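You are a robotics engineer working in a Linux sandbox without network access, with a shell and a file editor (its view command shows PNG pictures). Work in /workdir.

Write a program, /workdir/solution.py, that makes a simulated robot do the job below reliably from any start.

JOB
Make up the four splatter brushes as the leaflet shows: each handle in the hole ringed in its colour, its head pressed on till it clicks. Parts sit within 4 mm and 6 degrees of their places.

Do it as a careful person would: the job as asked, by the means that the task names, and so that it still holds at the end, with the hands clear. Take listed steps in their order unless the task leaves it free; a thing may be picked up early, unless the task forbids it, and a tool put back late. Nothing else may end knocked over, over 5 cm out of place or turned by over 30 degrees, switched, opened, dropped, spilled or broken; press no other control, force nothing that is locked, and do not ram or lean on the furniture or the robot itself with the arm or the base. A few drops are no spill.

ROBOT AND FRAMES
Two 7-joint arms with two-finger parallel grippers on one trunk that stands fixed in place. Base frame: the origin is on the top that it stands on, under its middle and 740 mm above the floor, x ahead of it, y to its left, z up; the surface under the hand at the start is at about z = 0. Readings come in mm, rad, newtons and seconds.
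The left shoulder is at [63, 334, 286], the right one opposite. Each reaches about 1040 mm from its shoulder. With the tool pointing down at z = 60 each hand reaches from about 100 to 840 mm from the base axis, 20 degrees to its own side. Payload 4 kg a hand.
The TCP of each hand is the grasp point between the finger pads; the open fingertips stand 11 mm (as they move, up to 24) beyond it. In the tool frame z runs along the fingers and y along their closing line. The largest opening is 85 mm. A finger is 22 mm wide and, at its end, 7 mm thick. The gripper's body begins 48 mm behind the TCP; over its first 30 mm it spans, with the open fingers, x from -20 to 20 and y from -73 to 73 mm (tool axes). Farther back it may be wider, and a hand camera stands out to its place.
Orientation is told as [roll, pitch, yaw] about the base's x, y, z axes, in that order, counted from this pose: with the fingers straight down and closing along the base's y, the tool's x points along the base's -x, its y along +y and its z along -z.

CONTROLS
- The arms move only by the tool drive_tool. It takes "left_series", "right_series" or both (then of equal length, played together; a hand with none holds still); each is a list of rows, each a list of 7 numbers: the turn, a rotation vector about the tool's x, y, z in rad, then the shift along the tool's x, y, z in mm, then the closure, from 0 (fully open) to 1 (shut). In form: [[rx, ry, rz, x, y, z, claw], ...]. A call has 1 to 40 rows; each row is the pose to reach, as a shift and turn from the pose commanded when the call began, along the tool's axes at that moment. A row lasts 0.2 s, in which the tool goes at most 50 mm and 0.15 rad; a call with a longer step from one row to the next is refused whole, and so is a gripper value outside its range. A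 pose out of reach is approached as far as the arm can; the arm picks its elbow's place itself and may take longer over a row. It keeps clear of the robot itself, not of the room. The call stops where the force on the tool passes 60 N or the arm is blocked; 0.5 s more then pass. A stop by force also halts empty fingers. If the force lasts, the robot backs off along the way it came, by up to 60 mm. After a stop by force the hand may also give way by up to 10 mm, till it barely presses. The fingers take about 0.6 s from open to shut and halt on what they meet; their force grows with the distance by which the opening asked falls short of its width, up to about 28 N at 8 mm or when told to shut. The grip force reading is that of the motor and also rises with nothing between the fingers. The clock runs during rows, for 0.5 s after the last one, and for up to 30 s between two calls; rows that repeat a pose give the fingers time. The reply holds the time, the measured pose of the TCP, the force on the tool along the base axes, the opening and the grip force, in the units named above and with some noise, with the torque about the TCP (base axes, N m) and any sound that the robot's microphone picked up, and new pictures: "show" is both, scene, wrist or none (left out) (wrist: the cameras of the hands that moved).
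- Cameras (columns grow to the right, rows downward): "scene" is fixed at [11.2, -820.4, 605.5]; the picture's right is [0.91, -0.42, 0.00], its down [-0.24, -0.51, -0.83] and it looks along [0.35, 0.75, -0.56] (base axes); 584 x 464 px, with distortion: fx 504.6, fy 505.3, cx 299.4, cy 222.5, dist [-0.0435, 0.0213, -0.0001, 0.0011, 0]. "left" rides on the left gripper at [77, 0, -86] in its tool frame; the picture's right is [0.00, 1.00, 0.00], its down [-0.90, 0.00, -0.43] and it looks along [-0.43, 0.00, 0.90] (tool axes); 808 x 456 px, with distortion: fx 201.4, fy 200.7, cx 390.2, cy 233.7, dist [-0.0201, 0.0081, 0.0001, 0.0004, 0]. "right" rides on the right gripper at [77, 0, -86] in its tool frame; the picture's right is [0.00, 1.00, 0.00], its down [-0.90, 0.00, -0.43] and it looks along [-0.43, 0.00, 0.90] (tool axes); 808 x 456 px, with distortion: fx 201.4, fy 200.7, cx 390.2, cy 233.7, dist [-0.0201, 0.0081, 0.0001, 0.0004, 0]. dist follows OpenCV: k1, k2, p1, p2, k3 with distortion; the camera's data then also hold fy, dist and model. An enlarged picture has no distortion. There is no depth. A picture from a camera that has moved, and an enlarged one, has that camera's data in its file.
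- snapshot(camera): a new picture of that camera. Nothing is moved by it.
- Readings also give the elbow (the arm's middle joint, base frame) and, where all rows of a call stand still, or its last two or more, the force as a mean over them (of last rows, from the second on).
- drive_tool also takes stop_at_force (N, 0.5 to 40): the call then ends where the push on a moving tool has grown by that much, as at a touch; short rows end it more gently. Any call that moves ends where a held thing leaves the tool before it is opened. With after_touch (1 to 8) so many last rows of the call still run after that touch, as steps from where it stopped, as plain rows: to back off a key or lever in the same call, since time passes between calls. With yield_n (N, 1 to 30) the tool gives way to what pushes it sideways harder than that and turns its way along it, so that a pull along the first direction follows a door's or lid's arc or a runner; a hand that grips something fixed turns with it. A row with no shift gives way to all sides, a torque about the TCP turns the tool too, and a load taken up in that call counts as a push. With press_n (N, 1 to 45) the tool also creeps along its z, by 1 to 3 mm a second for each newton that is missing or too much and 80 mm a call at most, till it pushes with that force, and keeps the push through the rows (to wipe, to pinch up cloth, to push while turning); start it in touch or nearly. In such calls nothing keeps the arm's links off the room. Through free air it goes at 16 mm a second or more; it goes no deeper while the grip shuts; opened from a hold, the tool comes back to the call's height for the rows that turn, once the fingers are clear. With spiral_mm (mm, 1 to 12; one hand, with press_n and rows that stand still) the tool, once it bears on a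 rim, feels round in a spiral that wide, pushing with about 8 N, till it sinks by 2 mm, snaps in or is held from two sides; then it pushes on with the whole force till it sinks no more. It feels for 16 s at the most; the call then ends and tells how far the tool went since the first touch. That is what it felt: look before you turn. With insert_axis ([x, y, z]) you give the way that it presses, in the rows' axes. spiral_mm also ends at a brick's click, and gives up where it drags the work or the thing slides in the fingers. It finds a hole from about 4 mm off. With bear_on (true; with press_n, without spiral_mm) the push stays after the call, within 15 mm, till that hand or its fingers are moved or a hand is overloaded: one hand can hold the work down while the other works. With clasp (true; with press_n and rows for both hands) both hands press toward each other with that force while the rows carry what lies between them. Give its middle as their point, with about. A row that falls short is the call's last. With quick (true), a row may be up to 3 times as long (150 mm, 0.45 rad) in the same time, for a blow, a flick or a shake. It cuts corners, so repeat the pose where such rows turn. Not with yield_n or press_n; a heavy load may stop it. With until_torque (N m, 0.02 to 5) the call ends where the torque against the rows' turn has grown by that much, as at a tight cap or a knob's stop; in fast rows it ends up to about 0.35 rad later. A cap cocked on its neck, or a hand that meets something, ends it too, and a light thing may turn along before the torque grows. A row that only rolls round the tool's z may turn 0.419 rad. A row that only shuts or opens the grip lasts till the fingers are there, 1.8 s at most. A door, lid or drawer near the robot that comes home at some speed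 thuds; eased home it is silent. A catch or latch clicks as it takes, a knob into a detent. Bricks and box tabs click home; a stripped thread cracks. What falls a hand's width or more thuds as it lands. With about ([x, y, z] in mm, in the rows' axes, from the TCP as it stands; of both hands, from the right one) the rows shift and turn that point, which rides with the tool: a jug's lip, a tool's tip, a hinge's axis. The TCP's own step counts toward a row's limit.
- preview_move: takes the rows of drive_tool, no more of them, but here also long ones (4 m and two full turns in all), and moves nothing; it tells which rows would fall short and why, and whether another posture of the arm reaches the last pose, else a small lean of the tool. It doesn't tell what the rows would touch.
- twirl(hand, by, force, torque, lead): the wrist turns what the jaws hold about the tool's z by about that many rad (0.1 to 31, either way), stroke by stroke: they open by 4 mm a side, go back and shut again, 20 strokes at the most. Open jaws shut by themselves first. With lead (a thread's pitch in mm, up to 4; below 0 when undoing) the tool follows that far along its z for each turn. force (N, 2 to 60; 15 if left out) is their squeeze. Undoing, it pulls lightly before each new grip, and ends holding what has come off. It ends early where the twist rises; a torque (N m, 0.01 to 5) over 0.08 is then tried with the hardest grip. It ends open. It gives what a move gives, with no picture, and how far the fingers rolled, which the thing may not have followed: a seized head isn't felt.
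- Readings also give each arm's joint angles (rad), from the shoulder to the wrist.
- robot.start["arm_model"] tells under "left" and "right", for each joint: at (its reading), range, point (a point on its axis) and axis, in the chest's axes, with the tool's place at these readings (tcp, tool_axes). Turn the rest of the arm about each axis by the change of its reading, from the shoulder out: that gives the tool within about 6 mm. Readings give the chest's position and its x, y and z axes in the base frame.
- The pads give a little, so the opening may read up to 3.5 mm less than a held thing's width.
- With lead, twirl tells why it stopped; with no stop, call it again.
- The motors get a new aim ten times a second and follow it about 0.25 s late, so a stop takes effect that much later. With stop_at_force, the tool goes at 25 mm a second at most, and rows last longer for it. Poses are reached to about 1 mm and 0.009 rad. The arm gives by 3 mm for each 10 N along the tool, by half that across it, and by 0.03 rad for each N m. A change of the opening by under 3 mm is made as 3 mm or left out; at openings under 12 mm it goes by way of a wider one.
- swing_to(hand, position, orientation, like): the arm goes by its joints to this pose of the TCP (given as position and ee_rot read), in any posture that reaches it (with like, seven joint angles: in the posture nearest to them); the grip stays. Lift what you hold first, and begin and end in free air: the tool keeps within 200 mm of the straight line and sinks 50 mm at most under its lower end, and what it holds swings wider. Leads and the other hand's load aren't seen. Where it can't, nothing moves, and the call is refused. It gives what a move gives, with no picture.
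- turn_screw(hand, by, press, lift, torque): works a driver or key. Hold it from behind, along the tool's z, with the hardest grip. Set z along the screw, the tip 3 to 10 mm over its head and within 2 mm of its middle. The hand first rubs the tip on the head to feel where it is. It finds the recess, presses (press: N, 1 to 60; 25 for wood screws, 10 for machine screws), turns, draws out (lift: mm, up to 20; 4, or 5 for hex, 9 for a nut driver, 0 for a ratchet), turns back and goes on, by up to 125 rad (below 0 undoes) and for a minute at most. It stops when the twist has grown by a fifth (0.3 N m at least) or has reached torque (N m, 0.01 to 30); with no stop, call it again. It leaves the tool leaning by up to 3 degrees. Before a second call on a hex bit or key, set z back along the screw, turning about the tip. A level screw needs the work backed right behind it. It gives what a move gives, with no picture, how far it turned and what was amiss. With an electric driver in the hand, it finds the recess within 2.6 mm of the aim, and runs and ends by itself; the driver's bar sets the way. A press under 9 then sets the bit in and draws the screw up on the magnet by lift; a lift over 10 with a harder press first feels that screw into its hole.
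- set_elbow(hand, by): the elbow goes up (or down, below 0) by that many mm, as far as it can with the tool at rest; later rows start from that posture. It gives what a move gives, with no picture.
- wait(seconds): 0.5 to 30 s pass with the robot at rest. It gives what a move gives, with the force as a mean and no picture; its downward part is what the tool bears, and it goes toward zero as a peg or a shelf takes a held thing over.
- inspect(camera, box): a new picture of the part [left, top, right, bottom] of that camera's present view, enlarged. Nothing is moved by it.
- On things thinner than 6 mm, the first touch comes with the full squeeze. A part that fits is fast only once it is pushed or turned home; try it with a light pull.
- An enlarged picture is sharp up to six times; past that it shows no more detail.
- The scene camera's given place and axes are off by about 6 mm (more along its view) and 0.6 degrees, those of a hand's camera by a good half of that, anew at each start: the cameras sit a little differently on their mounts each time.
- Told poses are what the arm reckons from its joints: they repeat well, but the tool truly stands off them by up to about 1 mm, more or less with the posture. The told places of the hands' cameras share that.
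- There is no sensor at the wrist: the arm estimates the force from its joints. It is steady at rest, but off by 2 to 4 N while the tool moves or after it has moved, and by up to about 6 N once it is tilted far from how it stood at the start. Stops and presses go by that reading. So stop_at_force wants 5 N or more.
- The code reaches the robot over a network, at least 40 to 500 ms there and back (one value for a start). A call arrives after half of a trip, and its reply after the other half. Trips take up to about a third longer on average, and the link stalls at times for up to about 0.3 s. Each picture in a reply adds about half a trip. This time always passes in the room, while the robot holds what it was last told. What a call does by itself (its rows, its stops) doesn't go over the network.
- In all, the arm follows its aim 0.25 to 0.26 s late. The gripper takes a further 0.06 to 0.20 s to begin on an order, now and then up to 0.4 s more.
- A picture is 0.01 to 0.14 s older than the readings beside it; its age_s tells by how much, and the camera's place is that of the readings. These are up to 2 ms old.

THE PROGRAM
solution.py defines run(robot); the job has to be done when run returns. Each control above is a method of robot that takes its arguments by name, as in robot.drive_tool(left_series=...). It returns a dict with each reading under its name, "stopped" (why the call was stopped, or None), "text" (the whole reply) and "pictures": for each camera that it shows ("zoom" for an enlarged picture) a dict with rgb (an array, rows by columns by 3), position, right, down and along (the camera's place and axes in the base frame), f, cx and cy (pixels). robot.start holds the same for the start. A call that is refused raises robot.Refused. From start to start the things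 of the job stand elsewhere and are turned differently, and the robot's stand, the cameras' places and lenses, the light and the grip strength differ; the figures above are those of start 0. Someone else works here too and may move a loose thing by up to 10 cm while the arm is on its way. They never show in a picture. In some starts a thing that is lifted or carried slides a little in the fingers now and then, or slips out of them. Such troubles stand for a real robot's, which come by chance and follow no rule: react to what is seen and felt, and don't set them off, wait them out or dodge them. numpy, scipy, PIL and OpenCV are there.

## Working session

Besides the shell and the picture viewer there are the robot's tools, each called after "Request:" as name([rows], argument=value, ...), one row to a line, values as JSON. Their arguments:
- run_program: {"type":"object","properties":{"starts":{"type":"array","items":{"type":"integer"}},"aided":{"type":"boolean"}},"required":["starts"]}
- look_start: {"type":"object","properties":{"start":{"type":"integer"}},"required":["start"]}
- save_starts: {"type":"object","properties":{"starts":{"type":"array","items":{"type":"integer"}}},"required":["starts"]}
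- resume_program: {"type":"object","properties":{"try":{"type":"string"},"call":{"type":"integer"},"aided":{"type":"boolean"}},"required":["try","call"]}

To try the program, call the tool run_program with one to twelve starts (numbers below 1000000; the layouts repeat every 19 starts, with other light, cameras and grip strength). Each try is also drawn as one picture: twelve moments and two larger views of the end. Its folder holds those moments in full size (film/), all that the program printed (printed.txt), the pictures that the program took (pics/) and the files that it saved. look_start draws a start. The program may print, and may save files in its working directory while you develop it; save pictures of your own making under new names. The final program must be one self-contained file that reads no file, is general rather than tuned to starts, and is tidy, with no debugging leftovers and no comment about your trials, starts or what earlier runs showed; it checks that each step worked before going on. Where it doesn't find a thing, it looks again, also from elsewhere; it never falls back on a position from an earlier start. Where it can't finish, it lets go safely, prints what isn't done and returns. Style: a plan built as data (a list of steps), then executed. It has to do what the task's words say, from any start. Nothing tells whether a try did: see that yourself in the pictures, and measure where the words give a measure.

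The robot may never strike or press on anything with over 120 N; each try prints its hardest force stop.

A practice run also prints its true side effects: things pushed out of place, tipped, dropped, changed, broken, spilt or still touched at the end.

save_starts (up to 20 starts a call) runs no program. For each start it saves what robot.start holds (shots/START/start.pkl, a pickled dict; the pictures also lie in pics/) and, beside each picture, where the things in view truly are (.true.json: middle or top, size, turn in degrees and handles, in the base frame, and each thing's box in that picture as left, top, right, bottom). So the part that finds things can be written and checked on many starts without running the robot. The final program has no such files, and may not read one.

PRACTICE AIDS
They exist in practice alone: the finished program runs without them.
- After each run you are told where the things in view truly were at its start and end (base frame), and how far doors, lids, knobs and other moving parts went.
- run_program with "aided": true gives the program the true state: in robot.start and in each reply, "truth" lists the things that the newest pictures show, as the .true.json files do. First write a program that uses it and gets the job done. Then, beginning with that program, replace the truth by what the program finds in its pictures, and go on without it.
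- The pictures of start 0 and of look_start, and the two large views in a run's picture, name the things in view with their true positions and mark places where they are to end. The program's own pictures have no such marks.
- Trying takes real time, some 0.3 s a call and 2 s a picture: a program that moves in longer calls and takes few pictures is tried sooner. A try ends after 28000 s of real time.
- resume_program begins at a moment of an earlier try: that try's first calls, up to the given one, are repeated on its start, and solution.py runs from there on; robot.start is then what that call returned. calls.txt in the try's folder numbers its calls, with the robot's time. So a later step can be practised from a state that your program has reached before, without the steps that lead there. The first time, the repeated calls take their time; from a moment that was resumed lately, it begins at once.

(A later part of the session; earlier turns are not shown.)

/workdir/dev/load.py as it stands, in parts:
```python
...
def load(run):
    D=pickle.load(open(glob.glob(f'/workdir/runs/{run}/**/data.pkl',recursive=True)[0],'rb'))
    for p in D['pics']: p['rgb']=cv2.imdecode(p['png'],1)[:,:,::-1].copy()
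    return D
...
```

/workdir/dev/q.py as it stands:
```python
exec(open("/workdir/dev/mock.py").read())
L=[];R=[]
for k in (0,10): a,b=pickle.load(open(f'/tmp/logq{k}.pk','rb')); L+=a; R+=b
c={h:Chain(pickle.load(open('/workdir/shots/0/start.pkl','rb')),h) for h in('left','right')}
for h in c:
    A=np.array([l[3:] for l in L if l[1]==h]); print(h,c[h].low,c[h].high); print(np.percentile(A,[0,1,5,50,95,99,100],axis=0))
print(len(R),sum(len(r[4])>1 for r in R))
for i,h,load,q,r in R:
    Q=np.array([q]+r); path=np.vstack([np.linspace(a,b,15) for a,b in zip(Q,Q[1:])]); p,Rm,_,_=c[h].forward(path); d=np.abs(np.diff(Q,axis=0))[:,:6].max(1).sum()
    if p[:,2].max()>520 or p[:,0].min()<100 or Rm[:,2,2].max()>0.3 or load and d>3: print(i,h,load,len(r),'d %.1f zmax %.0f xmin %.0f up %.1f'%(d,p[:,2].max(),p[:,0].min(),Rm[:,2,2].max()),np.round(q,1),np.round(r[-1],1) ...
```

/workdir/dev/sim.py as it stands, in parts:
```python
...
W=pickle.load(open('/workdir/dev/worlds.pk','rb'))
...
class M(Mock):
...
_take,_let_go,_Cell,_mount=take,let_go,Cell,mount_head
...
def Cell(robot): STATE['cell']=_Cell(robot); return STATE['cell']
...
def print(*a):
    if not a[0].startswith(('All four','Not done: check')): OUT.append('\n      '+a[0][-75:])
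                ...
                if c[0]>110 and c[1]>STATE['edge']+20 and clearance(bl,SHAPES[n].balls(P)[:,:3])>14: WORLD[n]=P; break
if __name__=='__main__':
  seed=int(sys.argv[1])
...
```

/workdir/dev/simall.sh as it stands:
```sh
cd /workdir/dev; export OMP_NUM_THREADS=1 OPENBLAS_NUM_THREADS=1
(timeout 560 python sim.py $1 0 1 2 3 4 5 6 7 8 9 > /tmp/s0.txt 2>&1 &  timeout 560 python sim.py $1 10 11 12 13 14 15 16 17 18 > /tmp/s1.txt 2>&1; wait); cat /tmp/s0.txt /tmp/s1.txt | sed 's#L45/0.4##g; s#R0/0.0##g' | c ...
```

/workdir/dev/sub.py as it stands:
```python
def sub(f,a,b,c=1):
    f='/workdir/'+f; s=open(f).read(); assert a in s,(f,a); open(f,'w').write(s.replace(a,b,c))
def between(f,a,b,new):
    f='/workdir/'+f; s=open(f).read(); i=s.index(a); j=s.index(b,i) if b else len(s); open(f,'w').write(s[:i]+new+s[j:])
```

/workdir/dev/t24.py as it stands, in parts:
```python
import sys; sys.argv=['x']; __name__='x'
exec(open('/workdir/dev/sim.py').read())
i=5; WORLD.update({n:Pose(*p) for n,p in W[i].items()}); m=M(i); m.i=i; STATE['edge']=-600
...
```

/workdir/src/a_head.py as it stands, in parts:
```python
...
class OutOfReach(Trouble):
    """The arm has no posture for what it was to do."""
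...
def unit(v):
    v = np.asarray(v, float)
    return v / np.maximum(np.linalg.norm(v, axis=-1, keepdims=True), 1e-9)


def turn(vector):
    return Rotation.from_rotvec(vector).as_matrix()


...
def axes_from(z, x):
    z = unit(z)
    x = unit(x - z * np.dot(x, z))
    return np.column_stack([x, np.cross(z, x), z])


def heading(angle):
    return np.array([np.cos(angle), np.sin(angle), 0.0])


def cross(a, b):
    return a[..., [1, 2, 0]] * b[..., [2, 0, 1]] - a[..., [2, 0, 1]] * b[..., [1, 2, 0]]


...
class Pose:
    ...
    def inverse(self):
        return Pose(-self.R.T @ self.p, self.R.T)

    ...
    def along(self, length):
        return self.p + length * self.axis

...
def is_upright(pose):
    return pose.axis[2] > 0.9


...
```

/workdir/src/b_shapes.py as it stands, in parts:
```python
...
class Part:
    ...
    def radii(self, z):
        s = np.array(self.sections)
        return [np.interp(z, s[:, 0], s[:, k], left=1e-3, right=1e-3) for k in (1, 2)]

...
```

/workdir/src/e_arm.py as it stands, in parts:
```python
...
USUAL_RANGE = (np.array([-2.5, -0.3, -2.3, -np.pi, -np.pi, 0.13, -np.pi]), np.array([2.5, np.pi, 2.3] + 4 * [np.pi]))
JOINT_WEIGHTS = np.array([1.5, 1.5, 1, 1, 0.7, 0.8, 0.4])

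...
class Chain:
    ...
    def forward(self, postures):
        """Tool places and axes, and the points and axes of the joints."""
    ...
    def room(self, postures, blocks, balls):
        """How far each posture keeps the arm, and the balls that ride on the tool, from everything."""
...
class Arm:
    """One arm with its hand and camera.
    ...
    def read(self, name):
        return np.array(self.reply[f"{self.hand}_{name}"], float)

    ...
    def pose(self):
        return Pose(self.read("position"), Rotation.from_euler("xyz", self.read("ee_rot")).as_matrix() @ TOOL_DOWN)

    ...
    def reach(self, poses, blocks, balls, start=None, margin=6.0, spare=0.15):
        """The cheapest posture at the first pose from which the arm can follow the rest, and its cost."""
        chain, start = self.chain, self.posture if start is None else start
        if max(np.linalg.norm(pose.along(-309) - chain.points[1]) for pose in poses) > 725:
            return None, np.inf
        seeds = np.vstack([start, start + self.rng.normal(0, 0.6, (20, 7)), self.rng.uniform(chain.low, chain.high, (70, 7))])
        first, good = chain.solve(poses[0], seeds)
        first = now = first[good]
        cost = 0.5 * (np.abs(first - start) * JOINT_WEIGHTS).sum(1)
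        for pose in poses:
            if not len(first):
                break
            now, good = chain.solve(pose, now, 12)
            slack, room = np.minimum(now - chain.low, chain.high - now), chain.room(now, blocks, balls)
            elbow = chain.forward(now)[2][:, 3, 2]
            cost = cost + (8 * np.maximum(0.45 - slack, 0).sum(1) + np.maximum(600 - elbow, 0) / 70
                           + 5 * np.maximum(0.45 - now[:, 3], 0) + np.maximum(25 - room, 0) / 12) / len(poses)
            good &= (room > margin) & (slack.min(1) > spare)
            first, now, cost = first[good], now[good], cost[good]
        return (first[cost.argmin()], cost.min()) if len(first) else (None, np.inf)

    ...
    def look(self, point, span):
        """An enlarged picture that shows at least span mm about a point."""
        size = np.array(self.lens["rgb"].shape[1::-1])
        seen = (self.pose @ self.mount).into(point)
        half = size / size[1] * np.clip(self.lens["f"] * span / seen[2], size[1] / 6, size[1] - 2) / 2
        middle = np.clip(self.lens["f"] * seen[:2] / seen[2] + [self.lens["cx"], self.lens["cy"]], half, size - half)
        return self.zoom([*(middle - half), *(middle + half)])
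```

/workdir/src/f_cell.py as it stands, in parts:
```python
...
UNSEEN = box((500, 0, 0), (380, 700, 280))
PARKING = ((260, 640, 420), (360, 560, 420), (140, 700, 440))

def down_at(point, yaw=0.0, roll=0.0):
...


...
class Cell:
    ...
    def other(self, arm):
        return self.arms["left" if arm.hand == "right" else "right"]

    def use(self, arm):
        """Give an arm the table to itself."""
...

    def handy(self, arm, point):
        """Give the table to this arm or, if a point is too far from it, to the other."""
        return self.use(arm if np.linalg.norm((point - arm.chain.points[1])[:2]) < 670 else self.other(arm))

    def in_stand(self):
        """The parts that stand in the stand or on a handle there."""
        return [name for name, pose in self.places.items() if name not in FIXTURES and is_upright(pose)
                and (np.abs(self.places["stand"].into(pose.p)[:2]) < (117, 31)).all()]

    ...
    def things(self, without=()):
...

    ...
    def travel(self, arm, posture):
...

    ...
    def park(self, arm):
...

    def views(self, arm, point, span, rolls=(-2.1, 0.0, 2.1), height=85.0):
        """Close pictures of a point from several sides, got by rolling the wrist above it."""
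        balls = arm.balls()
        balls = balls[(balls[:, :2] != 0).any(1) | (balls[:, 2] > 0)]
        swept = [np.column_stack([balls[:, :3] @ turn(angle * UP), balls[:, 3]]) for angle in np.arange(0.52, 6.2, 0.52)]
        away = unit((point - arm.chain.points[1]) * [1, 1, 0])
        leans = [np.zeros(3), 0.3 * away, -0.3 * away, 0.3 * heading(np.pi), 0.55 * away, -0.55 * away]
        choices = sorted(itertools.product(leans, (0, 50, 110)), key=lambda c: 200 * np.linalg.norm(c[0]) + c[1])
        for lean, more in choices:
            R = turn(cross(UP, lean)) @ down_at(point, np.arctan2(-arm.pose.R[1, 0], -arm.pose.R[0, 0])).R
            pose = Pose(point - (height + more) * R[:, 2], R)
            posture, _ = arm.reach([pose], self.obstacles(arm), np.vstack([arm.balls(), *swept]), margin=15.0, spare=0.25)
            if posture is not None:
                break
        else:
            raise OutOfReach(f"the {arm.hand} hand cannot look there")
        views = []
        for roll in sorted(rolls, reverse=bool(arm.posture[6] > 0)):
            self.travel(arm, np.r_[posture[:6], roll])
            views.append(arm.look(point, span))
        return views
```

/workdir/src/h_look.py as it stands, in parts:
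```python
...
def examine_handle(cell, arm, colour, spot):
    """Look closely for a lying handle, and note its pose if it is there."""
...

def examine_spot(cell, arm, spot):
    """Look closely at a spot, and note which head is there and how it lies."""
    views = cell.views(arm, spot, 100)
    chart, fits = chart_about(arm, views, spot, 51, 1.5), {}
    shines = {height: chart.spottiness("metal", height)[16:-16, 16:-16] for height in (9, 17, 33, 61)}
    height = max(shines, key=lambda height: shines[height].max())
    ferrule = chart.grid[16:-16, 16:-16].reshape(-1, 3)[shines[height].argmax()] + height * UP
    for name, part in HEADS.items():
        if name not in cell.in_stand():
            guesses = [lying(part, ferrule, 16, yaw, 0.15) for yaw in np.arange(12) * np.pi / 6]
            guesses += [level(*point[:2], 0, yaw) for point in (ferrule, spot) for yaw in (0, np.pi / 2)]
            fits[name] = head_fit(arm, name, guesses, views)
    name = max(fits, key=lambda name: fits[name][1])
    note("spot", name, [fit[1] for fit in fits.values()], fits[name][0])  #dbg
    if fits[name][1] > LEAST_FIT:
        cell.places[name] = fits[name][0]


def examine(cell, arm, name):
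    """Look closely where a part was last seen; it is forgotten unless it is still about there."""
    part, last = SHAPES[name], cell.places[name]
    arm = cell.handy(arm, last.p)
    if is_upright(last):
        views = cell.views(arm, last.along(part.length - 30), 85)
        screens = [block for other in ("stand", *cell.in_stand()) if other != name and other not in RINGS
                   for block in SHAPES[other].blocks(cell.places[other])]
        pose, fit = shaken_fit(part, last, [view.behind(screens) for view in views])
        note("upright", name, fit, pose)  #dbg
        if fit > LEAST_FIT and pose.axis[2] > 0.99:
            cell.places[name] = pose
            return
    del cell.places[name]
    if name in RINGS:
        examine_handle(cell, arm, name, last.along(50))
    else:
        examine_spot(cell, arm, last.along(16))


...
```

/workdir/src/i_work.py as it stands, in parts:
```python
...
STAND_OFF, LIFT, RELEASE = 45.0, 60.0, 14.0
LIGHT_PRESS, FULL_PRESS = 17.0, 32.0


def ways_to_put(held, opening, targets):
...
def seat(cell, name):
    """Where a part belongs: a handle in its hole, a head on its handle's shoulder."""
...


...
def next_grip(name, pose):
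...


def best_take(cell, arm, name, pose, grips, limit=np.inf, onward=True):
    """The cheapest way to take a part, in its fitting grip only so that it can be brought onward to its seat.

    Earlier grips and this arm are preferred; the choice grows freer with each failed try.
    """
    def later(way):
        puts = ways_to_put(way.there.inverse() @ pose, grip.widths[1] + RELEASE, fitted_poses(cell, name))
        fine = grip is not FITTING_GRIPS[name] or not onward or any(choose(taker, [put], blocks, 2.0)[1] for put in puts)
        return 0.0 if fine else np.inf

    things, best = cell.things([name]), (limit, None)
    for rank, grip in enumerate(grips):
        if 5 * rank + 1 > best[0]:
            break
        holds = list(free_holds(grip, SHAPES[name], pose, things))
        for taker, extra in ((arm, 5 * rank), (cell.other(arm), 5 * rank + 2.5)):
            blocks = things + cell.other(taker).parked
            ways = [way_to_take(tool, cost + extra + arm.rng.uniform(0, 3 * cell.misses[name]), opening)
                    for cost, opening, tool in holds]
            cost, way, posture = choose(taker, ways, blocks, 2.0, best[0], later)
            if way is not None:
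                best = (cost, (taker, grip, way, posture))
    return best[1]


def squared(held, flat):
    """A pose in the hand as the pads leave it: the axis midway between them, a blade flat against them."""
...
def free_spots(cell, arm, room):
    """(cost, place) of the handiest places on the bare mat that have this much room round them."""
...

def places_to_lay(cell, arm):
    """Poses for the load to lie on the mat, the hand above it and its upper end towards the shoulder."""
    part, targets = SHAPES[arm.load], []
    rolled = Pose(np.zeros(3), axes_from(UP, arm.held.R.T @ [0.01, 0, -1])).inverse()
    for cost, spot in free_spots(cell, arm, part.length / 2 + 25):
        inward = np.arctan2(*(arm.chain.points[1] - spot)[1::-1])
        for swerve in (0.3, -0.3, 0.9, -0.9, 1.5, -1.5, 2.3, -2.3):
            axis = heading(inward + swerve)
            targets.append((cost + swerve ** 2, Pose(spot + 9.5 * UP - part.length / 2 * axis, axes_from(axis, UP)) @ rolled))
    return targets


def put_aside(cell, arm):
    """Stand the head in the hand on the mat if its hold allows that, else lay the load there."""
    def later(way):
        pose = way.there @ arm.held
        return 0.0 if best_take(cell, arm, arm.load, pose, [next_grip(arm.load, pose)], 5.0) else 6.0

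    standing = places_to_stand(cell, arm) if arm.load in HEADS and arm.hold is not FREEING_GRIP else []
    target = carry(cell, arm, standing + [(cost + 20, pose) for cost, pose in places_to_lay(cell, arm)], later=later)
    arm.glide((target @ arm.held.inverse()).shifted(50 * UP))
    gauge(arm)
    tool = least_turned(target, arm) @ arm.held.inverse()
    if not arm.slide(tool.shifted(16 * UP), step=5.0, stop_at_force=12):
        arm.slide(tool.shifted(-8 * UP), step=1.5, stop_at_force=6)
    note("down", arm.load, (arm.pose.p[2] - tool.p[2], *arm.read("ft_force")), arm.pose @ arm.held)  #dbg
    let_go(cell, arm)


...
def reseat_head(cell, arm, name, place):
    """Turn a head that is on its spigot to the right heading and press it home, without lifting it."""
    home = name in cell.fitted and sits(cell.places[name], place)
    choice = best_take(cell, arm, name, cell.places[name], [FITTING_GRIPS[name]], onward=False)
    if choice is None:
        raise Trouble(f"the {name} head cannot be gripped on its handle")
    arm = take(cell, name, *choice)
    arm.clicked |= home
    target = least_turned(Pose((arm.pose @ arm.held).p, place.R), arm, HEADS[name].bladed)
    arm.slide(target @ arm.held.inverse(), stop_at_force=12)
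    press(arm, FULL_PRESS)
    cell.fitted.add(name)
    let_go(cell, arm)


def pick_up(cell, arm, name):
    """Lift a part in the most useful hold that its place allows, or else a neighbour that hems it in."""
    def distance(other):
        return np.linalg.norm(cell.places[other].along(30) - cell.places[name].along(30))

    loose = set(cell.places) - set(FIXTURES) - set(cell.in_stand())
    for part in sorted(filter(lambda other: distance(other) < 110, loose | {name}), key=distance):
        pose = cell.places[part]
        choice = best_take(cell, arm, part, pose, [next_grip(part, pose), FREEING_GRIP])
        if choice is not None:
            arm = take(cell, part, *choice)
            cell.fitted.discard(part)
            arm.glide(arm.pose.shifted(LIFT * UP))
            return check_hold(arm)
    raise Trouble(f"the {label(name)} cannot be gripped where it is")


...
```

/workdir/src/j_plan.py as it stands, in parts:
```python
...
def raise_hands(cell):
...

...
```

```bash
cd /workdir && cat > /tmp/e1.py <<'EOF'
exec(open('/workdir/dev/sub.py').read())
f='src/i_work.py'
sub(f,'LIGHT_PRESS, FULL_PRESS = 17.0, 32.0\n','LIGHT_PRESS, FULL_PRESS = 17.0, 32.0\nFAIR_COST, LAST_RESORT = 4.5, 9.0\n')
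sub(f,'''"""The cheapest way to take a part, in its fitting grip only so that it can be brought onward to its seat.

    Earlier grips and this arm are preferred; the choice grows freer with each failed try.''','''"""The cost and the particulars of the cheapest way to take a part.

    Its fitting grip counts only if the part can be brought onward to its seat in it.
    Earlier grips and this arm are preferred; the choice grows freer with each failed try.''')
sub(f,'''        if 5 * rank + 1 > best[0]:
            break
''','''        if LAST_RESORT * rank > best[0]:
            break
''')
sub(f,'((arm, 5 * rank), (cell.other(arm), 5 * rank + 2.5))','((arm, LAST_RESORT * rank), (cell.other(arm), LAST_RESORT * rank + 2.5))')
sub(f,'    return best[1]\n\n\ndef squared','    return best\n\n\ndef squared')
sub(f,'''        return 0.0 if best_take(cell, arm, arm.load, pose, [next_grip(arm.load, pose)], 5.0) else 6.0
''','''        cost, choice = best_take(cell, arm, arm.load, pose, [next_grip(arm.load, pose)], LAST_RESORT)
        return max(cost - FAIR_COST, 0) if choice else LAST_RESORT
''')
sub(f,'    choice = best_take(cell, arm, name, cell.places[name], [FITTING','    _, choice = best_take(cell, arm, name, cell.places[name], [FITTING')
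sub(f,'        choice = best_take(cell, arm, part, pose,','        _, choice = best_take(cell, arm, part, pose,')
between(f,'def places_to_lay','def put_aside','''def places_to_lay(cell, arm):
    """Poses for the load to lie on the mat with the hand above it, its upper end more or less towards the shoulder."""
    part, targets = SHAPES[arm.load], []
    rolled = Pose(np.zeros(3), axes_from(UP, arm.held.R.T @ [0.01, 0, -1])).inverse()
    for cost, spot in free_spots(cell, arm, part.length / 2 + 25):
        inward = np.arctan2(*(arm.chain.points[1] - spot)[1::-1])
        for swerve in (0.3, -0.3, 0.9, -0.9, 1.5, -1.5, 2.3, -2.3):
            axis = heading(inward + swerve)
            foot = spot + part.radii(2.0)[0] * UP - part.length / 2 * axis
            targets.append((cost + 0.3 * abs(swerve), Pose(foot, axes_from(axis, UP)) @ rolled))
    return targets


''')
EOF
python /tmp/e1.py && bash dev/simall.sh 0
```

```text
 0 red bluL52/0.7 bla yelL45/0.5 flaR60/0.4^ fla steL60/2.5^ ste fanR90/9.0_ fanR60/0.0^ fan rouR60/0.4^ rou | sw190 hi261 15s
 1 redR52/3.2 bluR52/6.6 blaL60/1.8 yelR38/5.6 flaR60/0.0^ fla steR125/10.8_ steR60/0.0^ ste fanR125/10.8_ fanR65/3.5^ fan rouR60/0.8^ rou | sw242 hi261 32s
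 2 red bluL52/2.0 bla yel flaR60/0.8^ fla steR90/9.0_ steR60/0.0^ ste fanL60/3.3^ fan rouR40/4.1^ rou | sw196 hi261 17s
 3 red blu blaL52/0.7 yel flaR60/4.8^ fla steL60/2.5^ ste fanR60/0.0^ fan rouR60/0.0^ rou | sw189 hi261 18s
 4 redL52/0.7 blu blaL52/0.7 yel flaR60/0.8^ fla steR60/0.0^ ste fanR60/0.8^ fan rouR65/0.6^ rou | sw184 hi261 17s
 5 red bluL52/0.7 bla yelL52/0.7 flaR45/1.3^ fla steR60/0.0^ ste fanR60/0.8^ fan rouR45/1.7^ rou | sw181 hi261 19s
 6 red bluL52/0.7 bla yelL52/0.7 flaR60/0.4^ fla steL60/2.5^ ste fanR60/0.7^ fan rouR60/0.8^ rou | sw188 hi261 18s
 7 redL52/0.7 bluL45/0.6 blaL52/0.7 yel flaR110/12.1_ flaR65/0.6^ fla steR60/0.0^ ste fanR110/10.2_ fanR65/0.6^ fan rouR60/0.8^ rou | sw194 hi261 21s
 8 red blu blaL60/1.3 yelL45/0.6 flaR60/0.0^ fla steR60/0.0^ ste fanR65/1.4^ fan rouR40/1.2^ rou | sw182 hi261 20s
 9 red blu blaL45/1.7 yelL38/1.8 flaR110/10.7_ flaL60/2.5^ flaL0/2.5 
      ing to press the stencil head onto the blue handle: no free way for the arm 
      ing to press the stencil head onto the blue handle: no free way for the arm steL90/12.6_ steL65/6.0^ steL0/2.5 fanR45/1.1^ fan rouR55/0.3^ rou | sw266 hi261 47s
10 redL52/0.7 blu bla yel flaR60/0.6^ fla steR70/13.8_ steR60/0.0^ ste fanR125/10.8_ fanR60/0.0^ fan rouR60/0.8^ rou | sw191 hi288 20s
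11 red blu bla yelL60/1.3 flaR55/0.4^ fla steL60/2.5^ ste fanR110/10.5_ fanR60/0.0^ fan rouR55/0.3^ rou | sw200 hi261 20s
12 redL45/1.2 bluR52/3.2 bla yelL38/3.1 flaR90/9.0_ flaR60/0.0^ fla steR90/9.0_ steR60/0.0^ ste fanR110/10.2_ fanR60/0.0^ fan rouR125/10.8_ rouR60/0.0^ rou | sw215 hi261 26s
13 (short) red blu blaL52/0.7 yel flaR60/0.3^ fla steR60/5.0^ ste fanR45/0.9^ fan rouR60/2.7^ rou | sw177 hi261 18s
14 redL52/0.7 blu bla yel flaL60/6.8^ fla steR60/0.0^ ste fanR60/0.0^ fan rouL60/3.7^ rou | sw197 hi264 21s
15 redL45/0.5 blu blaL52/0.7 yel flaR90/9.0_ flaR60/0.0^ fla steR60/0.0^ ste fanL60/4.6^ fan rouR55/3.2^ rou | sw197 hi261 22s
16 red bluL52/0.7 bla yel flaR60/0.3^ fla steL60/3.4^ ste fanR65/5.2^ fan rouR60/2.8^ rou | sw184 hi261 19s
17 (short) redL52/0.7 blu blaL52/0.7 yelL52/0.7 flaR60/0.0^ fla steR60/0.0^ ste fanR60/0.0^ fan rouR65/0.6^ rou | sw190 hi271 20s
18 redL52/0.7 blu blaL52/0.7 yel flaR60/0.8^ fla steR45/4.0^ ste fanR90/9.2_ fanR60/0.0^ fan rouR110/10.2_ rouR60/0.0^ rou | sw191 hi261 17s
```

```bash
cd /workdir/dev && cat > t25.py <<'EOF'
import sys
sys.argv=['sim.py']+sys.argv[1:]
src=open('/workdir/dev/sim.py').read().replace("if __name__=='__main__':","""
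_r2=Arm.route
def route(s,goal,blocks,balls):
    try: return _r2(s,goal,blocks,balls)
    except Trouble:
        import traceback
        ends=np.array([s.posture,goal]); p,R,_,_=s.chain.forward(ends)
        builtins.print('NOWAY',s.hand,s.load,np.round(ends,2),np.round(p),np.round(R[:,:,2],2),s.chain.room(ends,blocks,balls),s.width,[f.name for f in traceback.extract_stack()][-6:])
        pickle.dump((s.posture,goal,[(b.pose.p,b.pose.R,b.half,b.padding) for b in blocks],balls),open('/tmp/noway.pk','wb'))
        raise
Arm.route=route
_v=Cell.views if hasattr(Cell,'views') else _Cell.views
def views(s,arm,point,*a,**k):
    try: return _v(s,arm,point,*a,**k)
    except OutOfReach:
        builtins.print('NOLOOK',arm.hand,point); raise
_Cell.views=views
if __name__=='__main__':""")
exec(src)
EOF
V=1 python t25.py 0 9; V=1 python t25.py 100 13
```

```text
NOWAY left None [[ 0.05  0.42  1.66  1.38 -0.43  1.78 -2.62]
 [ 1.38  1.21 -0.96  1.33  1.43  1.87  1.26]] [[ 260.  640.  420.]
 [ 147. -195.  103.]] [[ 0.    0.   -1.  ]
 [ 0.74  0.11 -0.66]] [60.08  2.21] 85.0 ['fit_head', 'pick_up', 'take', 'take', 'travel', 'route']
NOWAY left None [[ 0.05  0.42  1.66  1.38 -0.43  1.78 -2.62]
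 [ 1.37  1.22 -0.99  1.33  1.45  1.89  1.26]] [[ 260.  640.  420.]
 [ 147. -195.  103.]] [[ 0.    0.   -1.  ]
 [ 0.74  0.11 -0.66]] [60.08  3.4 ] 85.0 ['fit_head', 'pick_up', 'take', 'take', 'travel', 'route']
 9 redL45/0.4 bluL45/0.4 blaL45/1.7 yelL38/1.8 flaR110/10.7_(383,-50) flaL60/2.5^(520,316) flaL0/2.5 
      ing to press the stencil head onto the blue handle: no free way for the arm 
      ing to press the stencil head onto the blue handle: no free way for the arm steL90/12.6_(384,-81) steL65/6.0^(502,244) steL0/2.5 fanR45/1.1^(502,-368) fanR0/0.0 rouR55/0.3^(502,-368) rouR0/0.0 | sw266 hi261 50s
NOLOOK right [ 164.15 -192.36    8.9 ]
NOLOOK right [ 164.15 -192.36    8.9 ]
NOLOOK right [ 164.15 -192.36    8.9 ]
NOLOOK right [ 164.15 -192.36    8.9 ]
NOLOOK right [ 164.15 -192.36    8.9 ]
NOLOOK right [ 164.15 -192.36    8.9 ]
NOLOOK right [ 164.15 -192.36    8.9 ]
13 (short) redL45/1.6 bluL52/1.9 blaL52/0.7 yelL45/0.4 flaR65/1.0^(502,-386) flaR0/0.0 steR60/5.0^(502,-422) steR0/0.0 fanR90/9.0_(528,-378) fanR60/0.0^(502,-386) fanR0/0.0 
      ess the round head onto the yellow handle: the right hand cannot look there 
      ess the round head onto the yellow handle: the right hand cannot look there 
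      ess the round head onto the yellow handle: the right hand cannot look there 
      ess the round head onto the yellow handle: the right hand cannot look there 
      ess the round head onto the yellow handle: the right hand cannot look there 
      ess the round head onto the yellow handle: the right hand cannot look there 
      ess the round head onto the yellow handle: the right hand cannot look there 
      Not done: press the round head onto the yellow handle | sw186 hi261 28s
```

```bash
cd /workdir && cat > /tmp/e1.py <<'EOF'
exec(open('/workdir/dev/sub.py').read())
f='src/f_cell.py'
between(f,'    def handy(','    def in_stand','''    def handy(self, arm, point):
        """Give the table to this arm or, if a point is too near or too far for it, to the other."""
        def awkwardness(either):
            return max(abs(np.linalg.norm((point - either.chain.points[1])[:2]) - 445), 225)

        return self.use(min((arm, self.other(arm)), key=awkwardness))

''')
f='src/e_arm.py'
sub(f,'''        for pose in poses:
            if not len(first):''','''        for pose, least in zip(poses, [max(margin, SWING_ROOM)] + [margin] * len(poses)):
            if not len(first):''')
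sub(f,'good &= (room > margin)','good &= (room > least)')
sub(f,'JOINT_WEIGHTS = ','SWING_ROOM = 12.0\nJOINT_WEIGHTS = ')
EOF
python /tmp/e1.py; cd dev; cat > t26.py <<'EOF'
import sys
sys.argv=['sim.py']
exec(open('/workdir/dev/sim.py').read().split("if __name__=='__main__':")[0])
i=9; WORLD.update({n:Pose(*p) for n,p in W[i].items()}); m=M(i); m.i=i; STATE['edge']=-600
cell=Cell(m); raise_hands(cell); cell.places['leaflet']=WORLD['leaflet']
for a in cell.arms.values(): cell.park(a)
_Cell.travel=lambda s,a,q: None
Arm.look=lambda s,p,sp: None
cell.park=lambda a: None
for x in range(90,660,60):
    row=''
    for y in range(600,-660,-40):
        p=np.array([x,y,9.]); a=cell.handy(cell.arms['right'],p)
        try: cell.views(a,p,100); row+=a.hand[0]
        except OutOfReach: row+='.'
    builtins.print(x,row)
builtins.print(WORLD['leaflet'].p)
EOF
OMP_NUM_THREADS=1 python t26.py
```

```text
90 llll....rrrrrrrrrrllll.....rrrrr
150 lllll...rrrrrrrrrrrllll...rrrrrr
210 llllll.rrrrrrrrrrrrrllll.rrrrrrr
270 llllllllrrrrrrrrrrrrrrlrrrrrrrrr
330 lllllllllrrrrrrrrrrrrrrrrrrrrrrr
390 lllllllllrrrrrrrrrrrrrrrrrrrrrrr
450 llllllllllrrrrrrrrrrrrrrrrrrrrrr
510 llllllllllllrrrrrrrrrrrrrrrrrrrr
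570 llllllllll..............rrrrrrrr
630 llllllllll...............rrrrrrr
[442.5 -59.    0. ]
```

```bash
cd /workdir && cat > /tmp/e1.py <<'EOF'
exec(open('/workdir/dev/sub.py').read())
f='src/f_cell.py'
sub(f,'leans = [np.zeros(3), 0.3 * away, -0.3 * away, 0.3 * heading(np.pi), 0.55 * away, -0.55 * away]','leans = [0.3 * heading(np.pi), 0.55 * heading(0)] + [lean * away for lean in (0, 0.3, -0.3, 0.55, -0.55, 0.8)]')
EOF
python /tmp/e1.py; cd dev; OMP_NUM_THREADS=1 python t26.py; python - <<'EOF'
import pickle,numpy as np
W=pickle.load(open('/workdir/dev/worlds.pk','rb'))
for i in W: print(i,*['%s(%.0f,%.0f)'%(n,*W[i][n][0][:2]) for n in ('stand','rack','board','leaflet')])
EOF
```

```text
90 llll....rrrrrrrrrrlllll....rrrrr
150 lllll...rrrrrrrrrrrllll...rrrrrr
210 llllll.rrrrrrrrrrrrrllll.rrrrrrr
270 llllllllrrrrrrrrrrrrrrlrrrrrrrrr
330 lllllllllrrrrrrrrrrrrrrrrrrrrrrr
390 lllllllllrrrrrrrrrrrrrrrrrrrrrrr
450 llllllllllrrrrrrrrrrrrrrrrrrrrrr
510 llllllllllllrrrrrrrrrrrrrrrrrrrr
570 llllllllll..............rrrrrrrr
630 llllllllll...............rrrrrrr
[442.5 -59.    0. ]
0 stand(359,-95) rack(390,163) board(405,-382) leaflet(556,-31)
1 stand(200,101) rack(267,396) board(285,-182) leaflet(453,10)
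2 stand(296,37) rack(395,380) board(385,-155) leaflet(537,86)
3 stand(302,90) rack(420,363) board(385,-155) leaflet(559,28)
4 stand(387,33) rack(359,304) board(377,-243) leaflet(544,25)
5 stand(227,22) rack(361,253) board(337,-344) leaflet(479,-106)
6 stand(323,-8) rack(407,279) board(385,-255) leaflet(520,-107)
7 stand(342,4) rack(375,254) board(387,-291) leaflet(531,-82)
8 stand(274,-45) rack(377,215) board(342,-305) leaflet(476,-172)
9 stand(248,-10) rack(308,285) board(281,-242) leaflet(442,-59)
10 stand(263,93) rack(390,306) board(385,-205) leaflet(546,60)
11 stand(312,-110) rack(351,183) board(331,-374) leaflet(493,-105)
12 stand(285,-12) rack(298,276) board(338,-279) leaflet(496,-93)
13 stand(300,-151) rack(288,160) board(259,-354) leaflet(468,-69)
14 stand(301,-20) rack(346,251) board(398,-295) leaflet(544,-130)
15 stand(292,42) rack(384,304) board(381,-299) leaflet(522,-57)
16 stand(405,-55) rack(393,212) board(378,-300) leaflet(541,-88)
17 stand(382,-104) rack(338,198) board(319,-380) leaflet(517,-107)
18 stand(337,-56) rack(389,254) board(391,-288) leaflet(549,40)
```

```bash
cd /workdir && cat > /tmp/e1.py <<'EOF'
exec(open('/workdir/dev/sub.py').read())
f='src/f_cell.py'
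sub(f,'leans = [0.3 * heading(np.pi), 0.55 * heading(0)] + [lean * away for lean in (0, 0.3, -0.3, 0.55, -0.55, 0.8)]','leans = [np.zeros(3), 0.3 * away, -0.3 * away, 0.3 * heading(np.pi), 0.55 * away, -0.55 * away]')
EOF
python /tmp/e1.py; bash dev/simall.sh 0; cd dev; python q.py | tail -20
```

```text
 0 red bluL52/0.7 bla yelL45/0.5 flaR60/0.4^ fla steL60/2.5^ ste fanR90/9.0_ fanR60/0.0^ fan rouR60/0.4^ rou | sw190 hi261 16s
 1 redR52/3.2 bluR52/6.6 blaL60/1.8 
      hile trying to stand the yellow handle in its hole: no free way for the arm yelR38/7.6 flaR60/0.0^ fla steR125/10.8_ steR60/0.0^ ste fanR125/10.8_ fanR65/3.5^ fan rouR60/0.8^ rou | sw253 hi267 40s
 2 red bluL52/2.0 bla yel flaR60/0.8^ fla steR90/9.0_ steR60/0.0^ ste fanL60/3.3^ fan rouR40/4.1^ rou | sw196 hi261 18s
 3 red blu blaL52/0.7 yel flaR60/4.8^ fla steL60/2.5^ ste fanR60/0.0^ fan rouR60/0.0^ rou | sw189 hi261 17s
 4 redL52/0.7 blu blaL52/0.7 yel flaR60/0.8^ fla steR60/0.0^ ste fanR60/0.8^ fan rouR65/0.6^ rou | sw184 hi261 17s
 5 red bluL52/0.7 bla yelL52/0.7 flaR45/1.3^ fla steR60/0.0^ ste fanR60/0.8^ fan rouR45/1.7^ rou | sw203 hi261 20s
 6 red bluL52/0.7 bla yelL52/0.7 flaR60/0.4^ fla steL60/2.5^ ste fanR60/0.7^ fan rouR60/0.8^ rou | sw188 hi261 18s
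 7 redL52/0.7 bluL45/0.6 blaL52/0.7 yel flaR110/12.1_ flaR65/0.6^ fla steR60/0.0^ ste fanR110/10.2_ fanR65/0.6^ fan rouR60/0.8^ rou | sw194 hi261 21s
 8 red blu blaL60/1.3 yelL45/0.6 
      to press the flat head onto the red handle: the left hand cannot look there flaR60/0.0^ fla steR60/0.0^ ste fanR65/1.4^ fan rouR45/0.9^ rou | sw211 hi261 24s
 9 red blu blaL45/1.7 yelL38/1.8 flaR110/10.7_ flaR60/0.0^ fla steL90/11.5_ steL65/6.0^ steL0/2.5 fanR45/1.1^ fan rouR55/0.3^ rou | sw260 hi261 39s
10 redL52/0.7 blu bla yel flaR60/0.6^ fla steR70/13.8_ steR60/0.0^ ste fanR125/10.8_ fanR60/0.0^ fan rouR60/0.8^ rou | sw191 hi288 21s
11 red blu bla yelL60/1.3 
      to press the flat head onto the red handle: the left hand cannot look there 
      to press the flat head onto the red handle: the left hand cannot look there 
      to press the flat head onto the red handle: the left hand cannot look there 
      to press the flat head onto the red handle: the left hand cannot look there 
      to press the flat head onto the red handle: the left hand cannot look there 
      to press the flat head onto the red handle: the left hand cannot look there 
      to press the flat head onto the red handle: the left hand cannot look there 
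      Not done: press the flat head onto the red handle 
      Not done: press the stencil head onto the blue handle 
      Not done: press the fan head onto the black handle 
      Not done: press the round head onto the yellow handle | sw133 hi182 10s
12 redL45/1.2 bluR52/3.2 bla yelL38/3.1 flaR90/9.0_ flaR60/0.0^ fla steL65/3.1^ ste fanR110/10.2_ fanR60/0.0^ fan rouR125/11.3_ rouR60/0.0^ rou | sw236 hi261 28s
13 (short) red blu blaL52/0.7 yel flaR60/0.3^ fla steR60/5.0^ ste fanR45/0.9^ fan 
      ress the round head onto the yellow handle: the left hand cannot look there 
      ress the round head onto the yellow handle: the left hand cannot look there 
      ress the round head onto the yellow handle: the left hand cannot look there rouR60/2.7^ rou | sw260 hi261 22s
14 redL52/0.7 blu bla yel flaL60/6.8^ fla steR60/0.0^ ste fanR60/0.0^ fan rouL60/3.7^ rou | sw197 hi264 22s
15 redL45/0.5 blu blaL52/0.7 yel flaR90/9.0_ flaR60/0.0^ fla steR60/0.0^ ste fanL60/4.6^ fan rouR55/3.2^ rou | sw197 hi261 22s
16 red bluL52/0.7 bla yel flaR60/0.3^ fla steL60/3.4^ ste fanR65/5.2^ fan rouR60/2.8^ rou | sw184 hi261 19s
17 (short) redL52/0.7 blu blaL52/0.7 yelL52/0.7 flaR60/0.0^ fla steR60/0.0^ ste fanR60/0.0^ fan rouR65/0.6^ rou | sw190 hi271 20s
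18 redL52/0.7 blu blaL52/0.7 yel flaR60/0.8^ fla steR45/4.0^ ste fanR90/9.2_ fanR60/0.0^ fan rouR110/10.2_ rouR65/0.6^ rou | sw214 hi261 19s
left [-2.5  -0.3  -2.3   0.03 -3.05  0.13 -3.05] [2.5  2.2  2.3  2.53 3.05 2.04 3.05]
[[ 136.91 -363.8    67.     -1.92    0.13   -1.7     0.46   -1.95    0.43   -2.88]
 [ 159.21 -300.47   90.54   -1.92    0.16   -1.63    0.71   -1.21    0.58   -2.69]
 [ 199.99 -230.    103.12   -1.05    0.23   -1.56    0.96   -0.63    0.71   -2.56]
 [ 350.    103.37  182.2     0.67    0.55    0.06    1.7     0.14    1.13   -0.24]
 [ 508.91  564.82  420.      1.45    0.84    1.29    2.22    0.84    1.74    2.54]
 [ 574.94  640.    449.29    1.55    1.05    1.7     2.28    1.27    1.81    2.63]
 [ 653.13  640.    453.32    1.63    1.23    1.82    2.38    1.99    1.9     2.85]]
right [-2.5  -0.3  -2.3   0.03 -3.05  0.13 -3.05] [2.5  2.2  2.3  2.53 3.05 2.04 3.05]
[[ 131.12 -640.     57.47   -1.92   -0.13   -2.09    0.62   -1.72    0.51   -2.9 ]
 [ 176.11 -640.     80.26   -1.91    0.15   -1.65    0.72   -1.07    0.62   -2.63]
 [ 229.17 -530.38   94.02   -1.14    0.25   -1.42    1.14   -0.54    0.69   -2.48]
 [ 386.12 -230.    156.5     0.06    0.55   -0.47    1.75    0.27    1.06    0.  ]
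 [ 519.62  113.12  420.      1.18    0.85    1.02    2.21    0.75    1.71    2.48]
 [ 554.89  230.    442.78    1.56    1.01    1.66    2.28    1.12    1.8     2.65]
 [ 625.73  466.94  455.58    1.93    1.31    1.77    2.34    2.66    1.89    2.7 ]]
2454 527
```

```bash
cd /workdir && bash dev/simall.sh 100
```

```text
 0 red bluL52/0.7 blaL52/1.9 yelL110/10.2_ yelL52/2.7 flaR60/0.4^ fla steL60/2.5^ ste fanR60/0.2^ fan rouR60/0.4^ rou | sw192 hi261 24s
 1 redR52/3.2 bluL90/9.0_ bluL52/2.7 blaL60/1.8 yelL110/10.2_ yelL60/3.3 
      to press the flat head onto the red handle: the left hand cannot look there 
      to press the flat head onto the red handle: the left hand cannot look there 
      to press the flat head onto the red handle: the left hand cannot look there 
      to press the flat head onto the red handle: the left hand cannot look there 
      to press the flat head onto the red handle: the left hand cannot look there 
      to press the flat head onto the red handle: the left hand cannot look there 
      to press the flat head onto the red handle: the left hand cannot look there 
      Not done: press the flat head onto the red handle 
      Not done: press the stencil head onto the blue handle 
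      Not done: press the fan head onto the black handle 
      Not done: press the round head onto the yellow handle | sw172 hi188 24s
 2 redL45/2.4 bluL90/9.0_ bluL60/3.3 blaL90/9.0_ blaL60/3.3 yelR38/4.7 flaR60/0.2^ fla steR60/0.2^ ste fanL60/3.3^ fan rouR40/4.1^ rou | sw236 hi302 29s
 3 redL45/1.6 blu blaL52/0.7 yelL52/1.9 flaR90/9.0_ flaR60/0.0^ fla steR90/9.0_ steR60/0.0^ ste fanR60/0.2^ fan rouR60/0.0^ rou | sw197 hi261 22s
 4 redL52/0.7 blu blaL60/2.5 yel flaR60/0.8^ fla steR90/9.3_ steR60/0.0^ ste fanR60/0.8^ fan rouR65/0.6^ rou | sw191 hi261 21s
 5 red bluL52/0.7 blaL90/9.0_ blaL52/2.7 yelL70/9.9_ yelL52/2.7 
      o press the flat head onto the red handle: the right hand cannot look there 
      o press the flat head onto the red handle: the right hand cannot look there 
      o press the flat head onto the red handle: the right hand cannot look there 
      o press the flat head onto the red handle: the right hand cannot look there 
      o press the flat head onto the red handle: the right hand cannot look there 
      o press the flat head onto the red handle: the right hand cannot look there 
      o press the flat head onto the red handle: the right hand cannot look there 
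      Not done: press the flat head onto the red handle 
      Not done: press the stencil head onto the blue handle 
      Not done: press the fan head onto the black handle 
      Not done: press the round head onto the yellow handle | sw137 hi188 23s
 6 red bluL45/1.6 blaL90/9.0_ blaL45/2.4 yelL45/1.6 flaR60/0.4^ fla steL60/2.5^ ste fanR60/0.7^ fan rouR60/0.2^ rou | sw193 hi263 22s
 7 redL52/0.7 bluL90/10.6_ bluL60/3.3 blaL52/0.7 yelL45/1.6 flaR90/9.0_ flaR65/0.6^ fla steR60/0.0^ ste fanR110/10.2_ fanR65/0.6^ fan rouR45/0.9^ rou | sw201 hi261 23s
 8 red blu blaL70/13.2_ blaL52/2.7 yelL45/0.6 
      to press the flat head onto the red handle: the left hand cannot look there 
      to press the flat head onto the red handle: the left hand cannot look there 
      to press the flat head onto the red handle: the left hand cannot look there flaL65/3.5^ flaL0/2.5 steR60/0.0^ ste fanR65/1.4^ fan rouR45/0.9^ rou | sw241 hi261 31s
 9 red blu blaL45/1.7 yelL45/1.6 flaR110/10.7_ flaR60/0.0^ fla steL90/11.5_ steL65/6.0^ steL0/2.5 fanR45/1.1^ fan rouR55/0.3^ rou | sw265 hi261 36s
10 redL52/0.7 blu bla yel flaR65/1.0^ fla steR70/13.8_ steR60/0.0^ ste fanR40/4.4^ fan rouR60/0.8^ rou | sw212 hi261 23s
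11 redL60/2.5 blu blaR45/4.1 yelL60/1.3 
      to press the flat head onto the red handle: the left hand cannot look there 
      to press the flat head onto the red handle: the left hand cannot look there flaR90/10.8_ flaL60/2.5^ fla 
      ress the stencil head onto the blue handle: the left hand cannot look there steR125/10.8_ steR65/3.5^ ste fanR110/10.5_ fanR60/0.0^ fan rouR60/0.2^ rou | sw275 hi261 33s
12 redL90/9.0_ redL52/2.7 bluL45/1.6 blaL90/9.0_ blaL52/2.7 yelL45/1.6 flaR60/0.2^ fla steL65/3.1^ ste fanR110/10.2_ fanR60/0.0^ fan rouR125/11.3_ rouR60/0.0^ rou | sw236 hi261 30s
13 (short) redL45/1.6 bluL52/1.9 blaL52/0.7 yel flaR65/4.8^ fla steR60/5.0^ ste fanR90/9.0_ fanR65/0.6^ fan 
      d head onto the yellow handle: the round head cannot be gripped where it is 
      d head onto the yellow handle: the round head cannot be gripped where it is 
      d head onto the yellow handle: the round head cannot be gripped where it is 
      d head onto the yellow handle: the round head cannot be gripped where it is 
      d head onto the yellow handle: the round head cannot be gripped where it is 
      d head onto the yellow handle: the round head cannot be gripped where it is 
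      d head onto the yellow handle: the round head cannot be gripped where it is 
      Not done: press the round head onto the yellow handle | sw305 hi261 33s
14 redL52/0.7 bluL45/1.6 blaL45/1.6 yel flaL60/6.8^ fla steR125/10.8_ steR60/0.0^ ste fanR60/0.0^ fan rouR65/1.0^ rou | sw241 hi261 26s
15 redL45/0.5 blu blaL52/0.7 yel flaR65/3.7^ fla steR45/0.9^ ste fanR60/0.2^ fan rouL60/2.7^ rou | sw193 hi261 19s
16 redL90/9.0_ redL52/2.7 bluL52/0.7 bla yelL90/9.0_ yelL52/2.7 flaR55/0.3^ fla steL60/3.4^ ste fanR65/5.2^ fan rouR65/1.0^ rou | sw203 hi350 28s
17 (short) redL52/0.7 bluL45/1.6 blaL52/0.7 yelL38/2.2 flaL45/3.4^ fla steR90/9.1_ steR65/0.6^ ste fanR90/9.0_ fanR65/0.6^ fan rouR60/0.2^ rou | sw211 hi261 23s
18 redL52/0.7 blu blaL90/9.3_ blaL52/2.7 yel flaR90/9.0_ flaR60/0.0^ fla steR45/4.0^ ste fanR90/9.2_ fanR60/0.0^ fan rouR110/10.2_ rouR60/0.0^ rou | sw229 hi261 25s
```

```bash
cd /workdir && cat > /tmp/e1.py <<'EOF'
exec(open('/workdir/dev/sub.py').read())
f='src/f_cell.py'
between(f,'    def handy(','    def in_stand','''    def handy(self, arm, point):
        """Give the table to this arm or, if it cannot look at a point, to the other."""
        return self.use(arm if self.lookout(arm, point) is not None else self.other(arm))

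''')
between(f,'    def views(',None,'''    def lookout(self, arm, point, height=CLOSE_UP):
        """A posture with the hand above a point and room to roll the wrist all round, if the arm has one."""
        balls = arm.balls()
        outer = balls[(balls[:, :2] != 0).any(1) | (balls[:, 2] > 0)]
        swept = [np.column_stack([outer[:, :3] @ turn(angle * UP), outer[:, 3]]) for angle in np.arange(0.52, 6.2, 0.52)]
        blocks = self.things() + self.other(arm).parked
        away = unit((point - arm.chain.points[1]) * [1, 1, 0])
        leans = [np.zeros(3), 0.3 * away, -0.3 * away, 0.3 * heading(np.pi), 0.55 * away, -0.55 * away]
        for lean, more in sorted(itertools.product(leans, (0, 50, 110)), key=lambda c: 200 * np.linalg.norm(c[0]) + c[1]):
            R = turn(cross(UP, lean)) @ down_at(point, np.arctan2(-arm.pose.R[1, 0], -arm.pose.R[0, 0])).R
            pose = Pose(point - (height + more) * R[:, 2], R)
            posture, _ = arm.reach([pose], blocks, np.vstack([balls, *swept]), margin=15.0, spare=0.25)
            if posture is not None:
                return posture
        return None

    def views(self, arm, point, span, rolls=(-2.1, 0.0, 2.1), height=CLOSE_UP):
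        """Close pictures of a point from several sides, got by rolling the wrist above it."""
        posture, views = self.lookout(arm, point, height), []
        if posture is None:
            raise OutOfReach(f"the {arm.hand} hand cannot look there")
        for roll in sorted(rolls, reverse=bool(arm.posture[6] > 0)):
            self.travel(arm, np.r_[posture[:6], roll])
            views.append(arm.look(point, span))
        return views
''')
sub(f,'PARKING = ','CLOSE_UP = 85.0\nPARKING = ')
f='src/h_look.py'
sub(f,'''    arm = cell.handy(arm, last.p)
    if is_upright(last):
        views = cell.views(arm, last.along(part.length - 30), 85)
''','''    spot = last.along(part.length - 30 if is_upright(last) else 50 if name in RINGS else 16)
    arm = cell.handy(arm, spot)
    if is_upright(last):
        views = cell.views(arm, spot, 85)
''')
sub(f,'examine_handle(cell, arm, name, last.along(50))','examine_handle(cell, arm, name, spot)')
sub(f,'examine_spot(cell, arm, last.along(16))','examine_spot(cell, arm, spot)')
EOF
python /tmp/e1.py; cd dev; V=1 python t25.py 0 1;  V=1 python t25.py 100 13
```

```text
NOWAY right None [[ 0.04  0.5   1.77  1.38 -0.51  1.83 -2.52]
 [ 0.98  0.91 -0.54  1.81  2.61  0.53 -2.56]] [[ 260. -640.  420.]
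 [ 231.  352.  110.]] [[ 0.    0.   -1.  ]
 [ 0.2   0.77 -0.61]] [59.8  22.44] 85.0 ['set_handle', 'pick_up', 'take', 'take', 'travel', 'route']
 1 redR52/3.2 bluR52/6.6 blaL60/1.8 
      hile trying to stand the yellow handle in its hole: no free way for the arm yelR52/8.4 flaR60/0.0^(502,-296) flaR0/0.0 steR125/10.8_(373,-1) steR60/0.0^(502,-296) steR0/0.0 fanR125/10.8_(373,1) fanR60/0.0^(322,172) fanR0/0.0 rouR60/0.8^(502,-296) rouR0/0.0 | sw253 hi261 41s
13 (short) redL45/1.6 bluL52/1.9 blaL52/0.7 yelL45/0.4 flaR65/4.8^(502,-458) flaR0/0.0 steR60/5.0^(502,-422) steR0/0.0 fanR90/9.0_(528,-378) fanR60/0.0^(502,-386) fanR0/0.0 
      d head onto the yellow handle: the round head cannot be gripped where it is 
      d head onto the yellow handle: the round head cannot be gripped where it is 
      d head onto the yellow handle: the round head cannot be gripped where it is 
      d head onto the yellow handle: the round head cannot be gripped where it is 
      d head onto the yellow handle: the round head cannot be gripped where it is 
      d head onto the yellow handle: the round head cannot be gripped where it is 
      d head onto the yellow handle: the round head cannot be gripped where it is 
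      Not done: press the round head onto the yellow handle | sw286 hi289 38s
```

```bash
cd /workdir && sed -i 's/FAIR_COST, LAST_RESORT = 4.5, 9.0/FAIR_COST, LAST_RESORT = 4.5, 6.5/' src/i_work.py && bash dev/simall.sh 0; cd dev; python q.py | tail -n +17
```

```text
 0 red bluL52/0.7 bla yelL45/0.5 flaR60/0.4^ fla steL60/2.5^ ste fanR90/6.5_ fanR60/0.0^ fan rouR60/0.4^ rou | sw192 hi261 18s
 1 redR52/3.2 bluR52/6.6 blaL60/1.8 
      hile trying to stand the yellow handle in its hole: no free way for the arm yelR38/6.5 flaR60/0.0^ fla steR125/8.3_ steR60/0.0^ ste fanR125/8.3_ fanR60/0.0^ fan rouR60/0.8^ rou | sw250 hi261 42s
 2 red bluL45/1.0 bla yel flaR60/0.8^ fla steR90/6.5_ steR60/0.0^ ste fanL60/3.3^ fan rouR40/4.1^ rou | sw195 hi261 19s
 3 red blu blaL52/0.7 yel flaR60/4.8^ fla steL60/2.5^ ste fanR60/0.0^ fan rouR60/0.0^ rou | sw192 hi261 19s
 4 redL52/0.7 blu blaL52/0.7 yel flaR60/0.8^ fla steR60/0.5^ ste fanR60/0.8^ fan rouR65/0.6^ rou | sw180 hi261 17s
 5 red bluL52/0.7 bla yelL52/0.7 flaR45/1.3^ fla steR60/0.0^ ste fanR60/0.8^ fan rouR45/1.7^ rou | sw179 hi261 19s
 6 red bluL52/0.7 bla yelL52/0.7 flaR60/0.4^ fla steL60/2.5^ ste fanR60/0.7^ fan rouR60/0.8^ rou | sw187 hi261 19s
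 7 redL52/0.7 bluL45/0.6 blaL52/0.7 yel flaR110/9.6_ flaR65/0.6^ fla steR60/0.0^ ste fanR110/7.7_ fanR60/0.0^ fan rouR60/0.8^ rou | sw193 hi261 22s
 8 red blu blaL60/1.3 yelL45/0.6 flaR60/0.0^ fla steR60/0.0^ ste fanR65/1.4^ fan rouR45/0.9^ rou | sw179 hi261 21s
 9 red blu blaL45/1.7 yelL38/1.8 flaR110/8.2_ flaL60/2.5^ 
       trying to press the flat head onto the red handle: no free way for the arm flaL0/2.5 steR125/8.6_ steL60/2.5^ steL0/2.5 fanR45/1.1^ fan rouR55/0.3^ rou | sw247 hi261 43s
10 redL52/0.7 blu bla yel flaR60/0.6^ fla steR70/11.3_ steR60/0.0^ ste fanR125/8.3_ fanR60/0.0^ fan rouR60/0.8^ rou | sw193 hi261 22s
11 red blu bla yelL60/1.3 flaR55/0.4^ fla steL60/2.5^ ste fanR110/8.0_ fanR60/0.0^ fan rouR55/0.3^ rou | sw199 hi261 24s
12 redL45/1.2 bluR52/3.2 bla yelL38/3.1 flaR90/6.5_ flaR60/0.0^ fla steR90/6.5_ steR60/0.0^ ste fanR110/7.7_ fanR60/0.0^ fan rouR125/8.3_ rouR60/0.0^ rou | sw211 hi261 28s
13 (short) redL52/0.7 blu blaL52/0.7 yel flaR60/0.3^ fla steR60/5.0^ ste fanR40/1.2^ fan rouR60/2.7^ rou | sw176 hi261 21s
14 redL52/0.7 blu bla yel flaR90/6.5_ flaR60/0.0^ fla steR60/0.0^ ste fanR60/0.0^ fan rouL55/3.6^ rou | sw199 hi261 23s
15 redL45/0.5 blu blaL52/0.7 yel flaR90/6.5_ flaR65/0.6^ fla steR60/0.0^ ste fanL60/4.6^ fan rouR40/3.5^ rou | sw199 hi261 25s
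16 red bluL52/0.7 bla yel flaR60/0.3^ fla steL60/3.4^ ste fanR65/5.2^ fan rouR60/2.8^ rou | sw184 hi269 21s
17 (short) redL52/0.7 blu blaL52/0.7 yelL52/0.7 flaR60/0.0^ fla steR60/0.0^ ste fanR60/0.0^ fan rouR65/0.6^ rou | sw189 hi261 20s
18 redL52/0.7 blu blaL52/0.7 yel flaR60/0.8^ fla steR45/4.0^ ste fanR90/6.8_ fanR60/0.0^ fan rouR110/7.7_ rouR60/0.0^ rou | sw192 hi261 19s
2474 515
```

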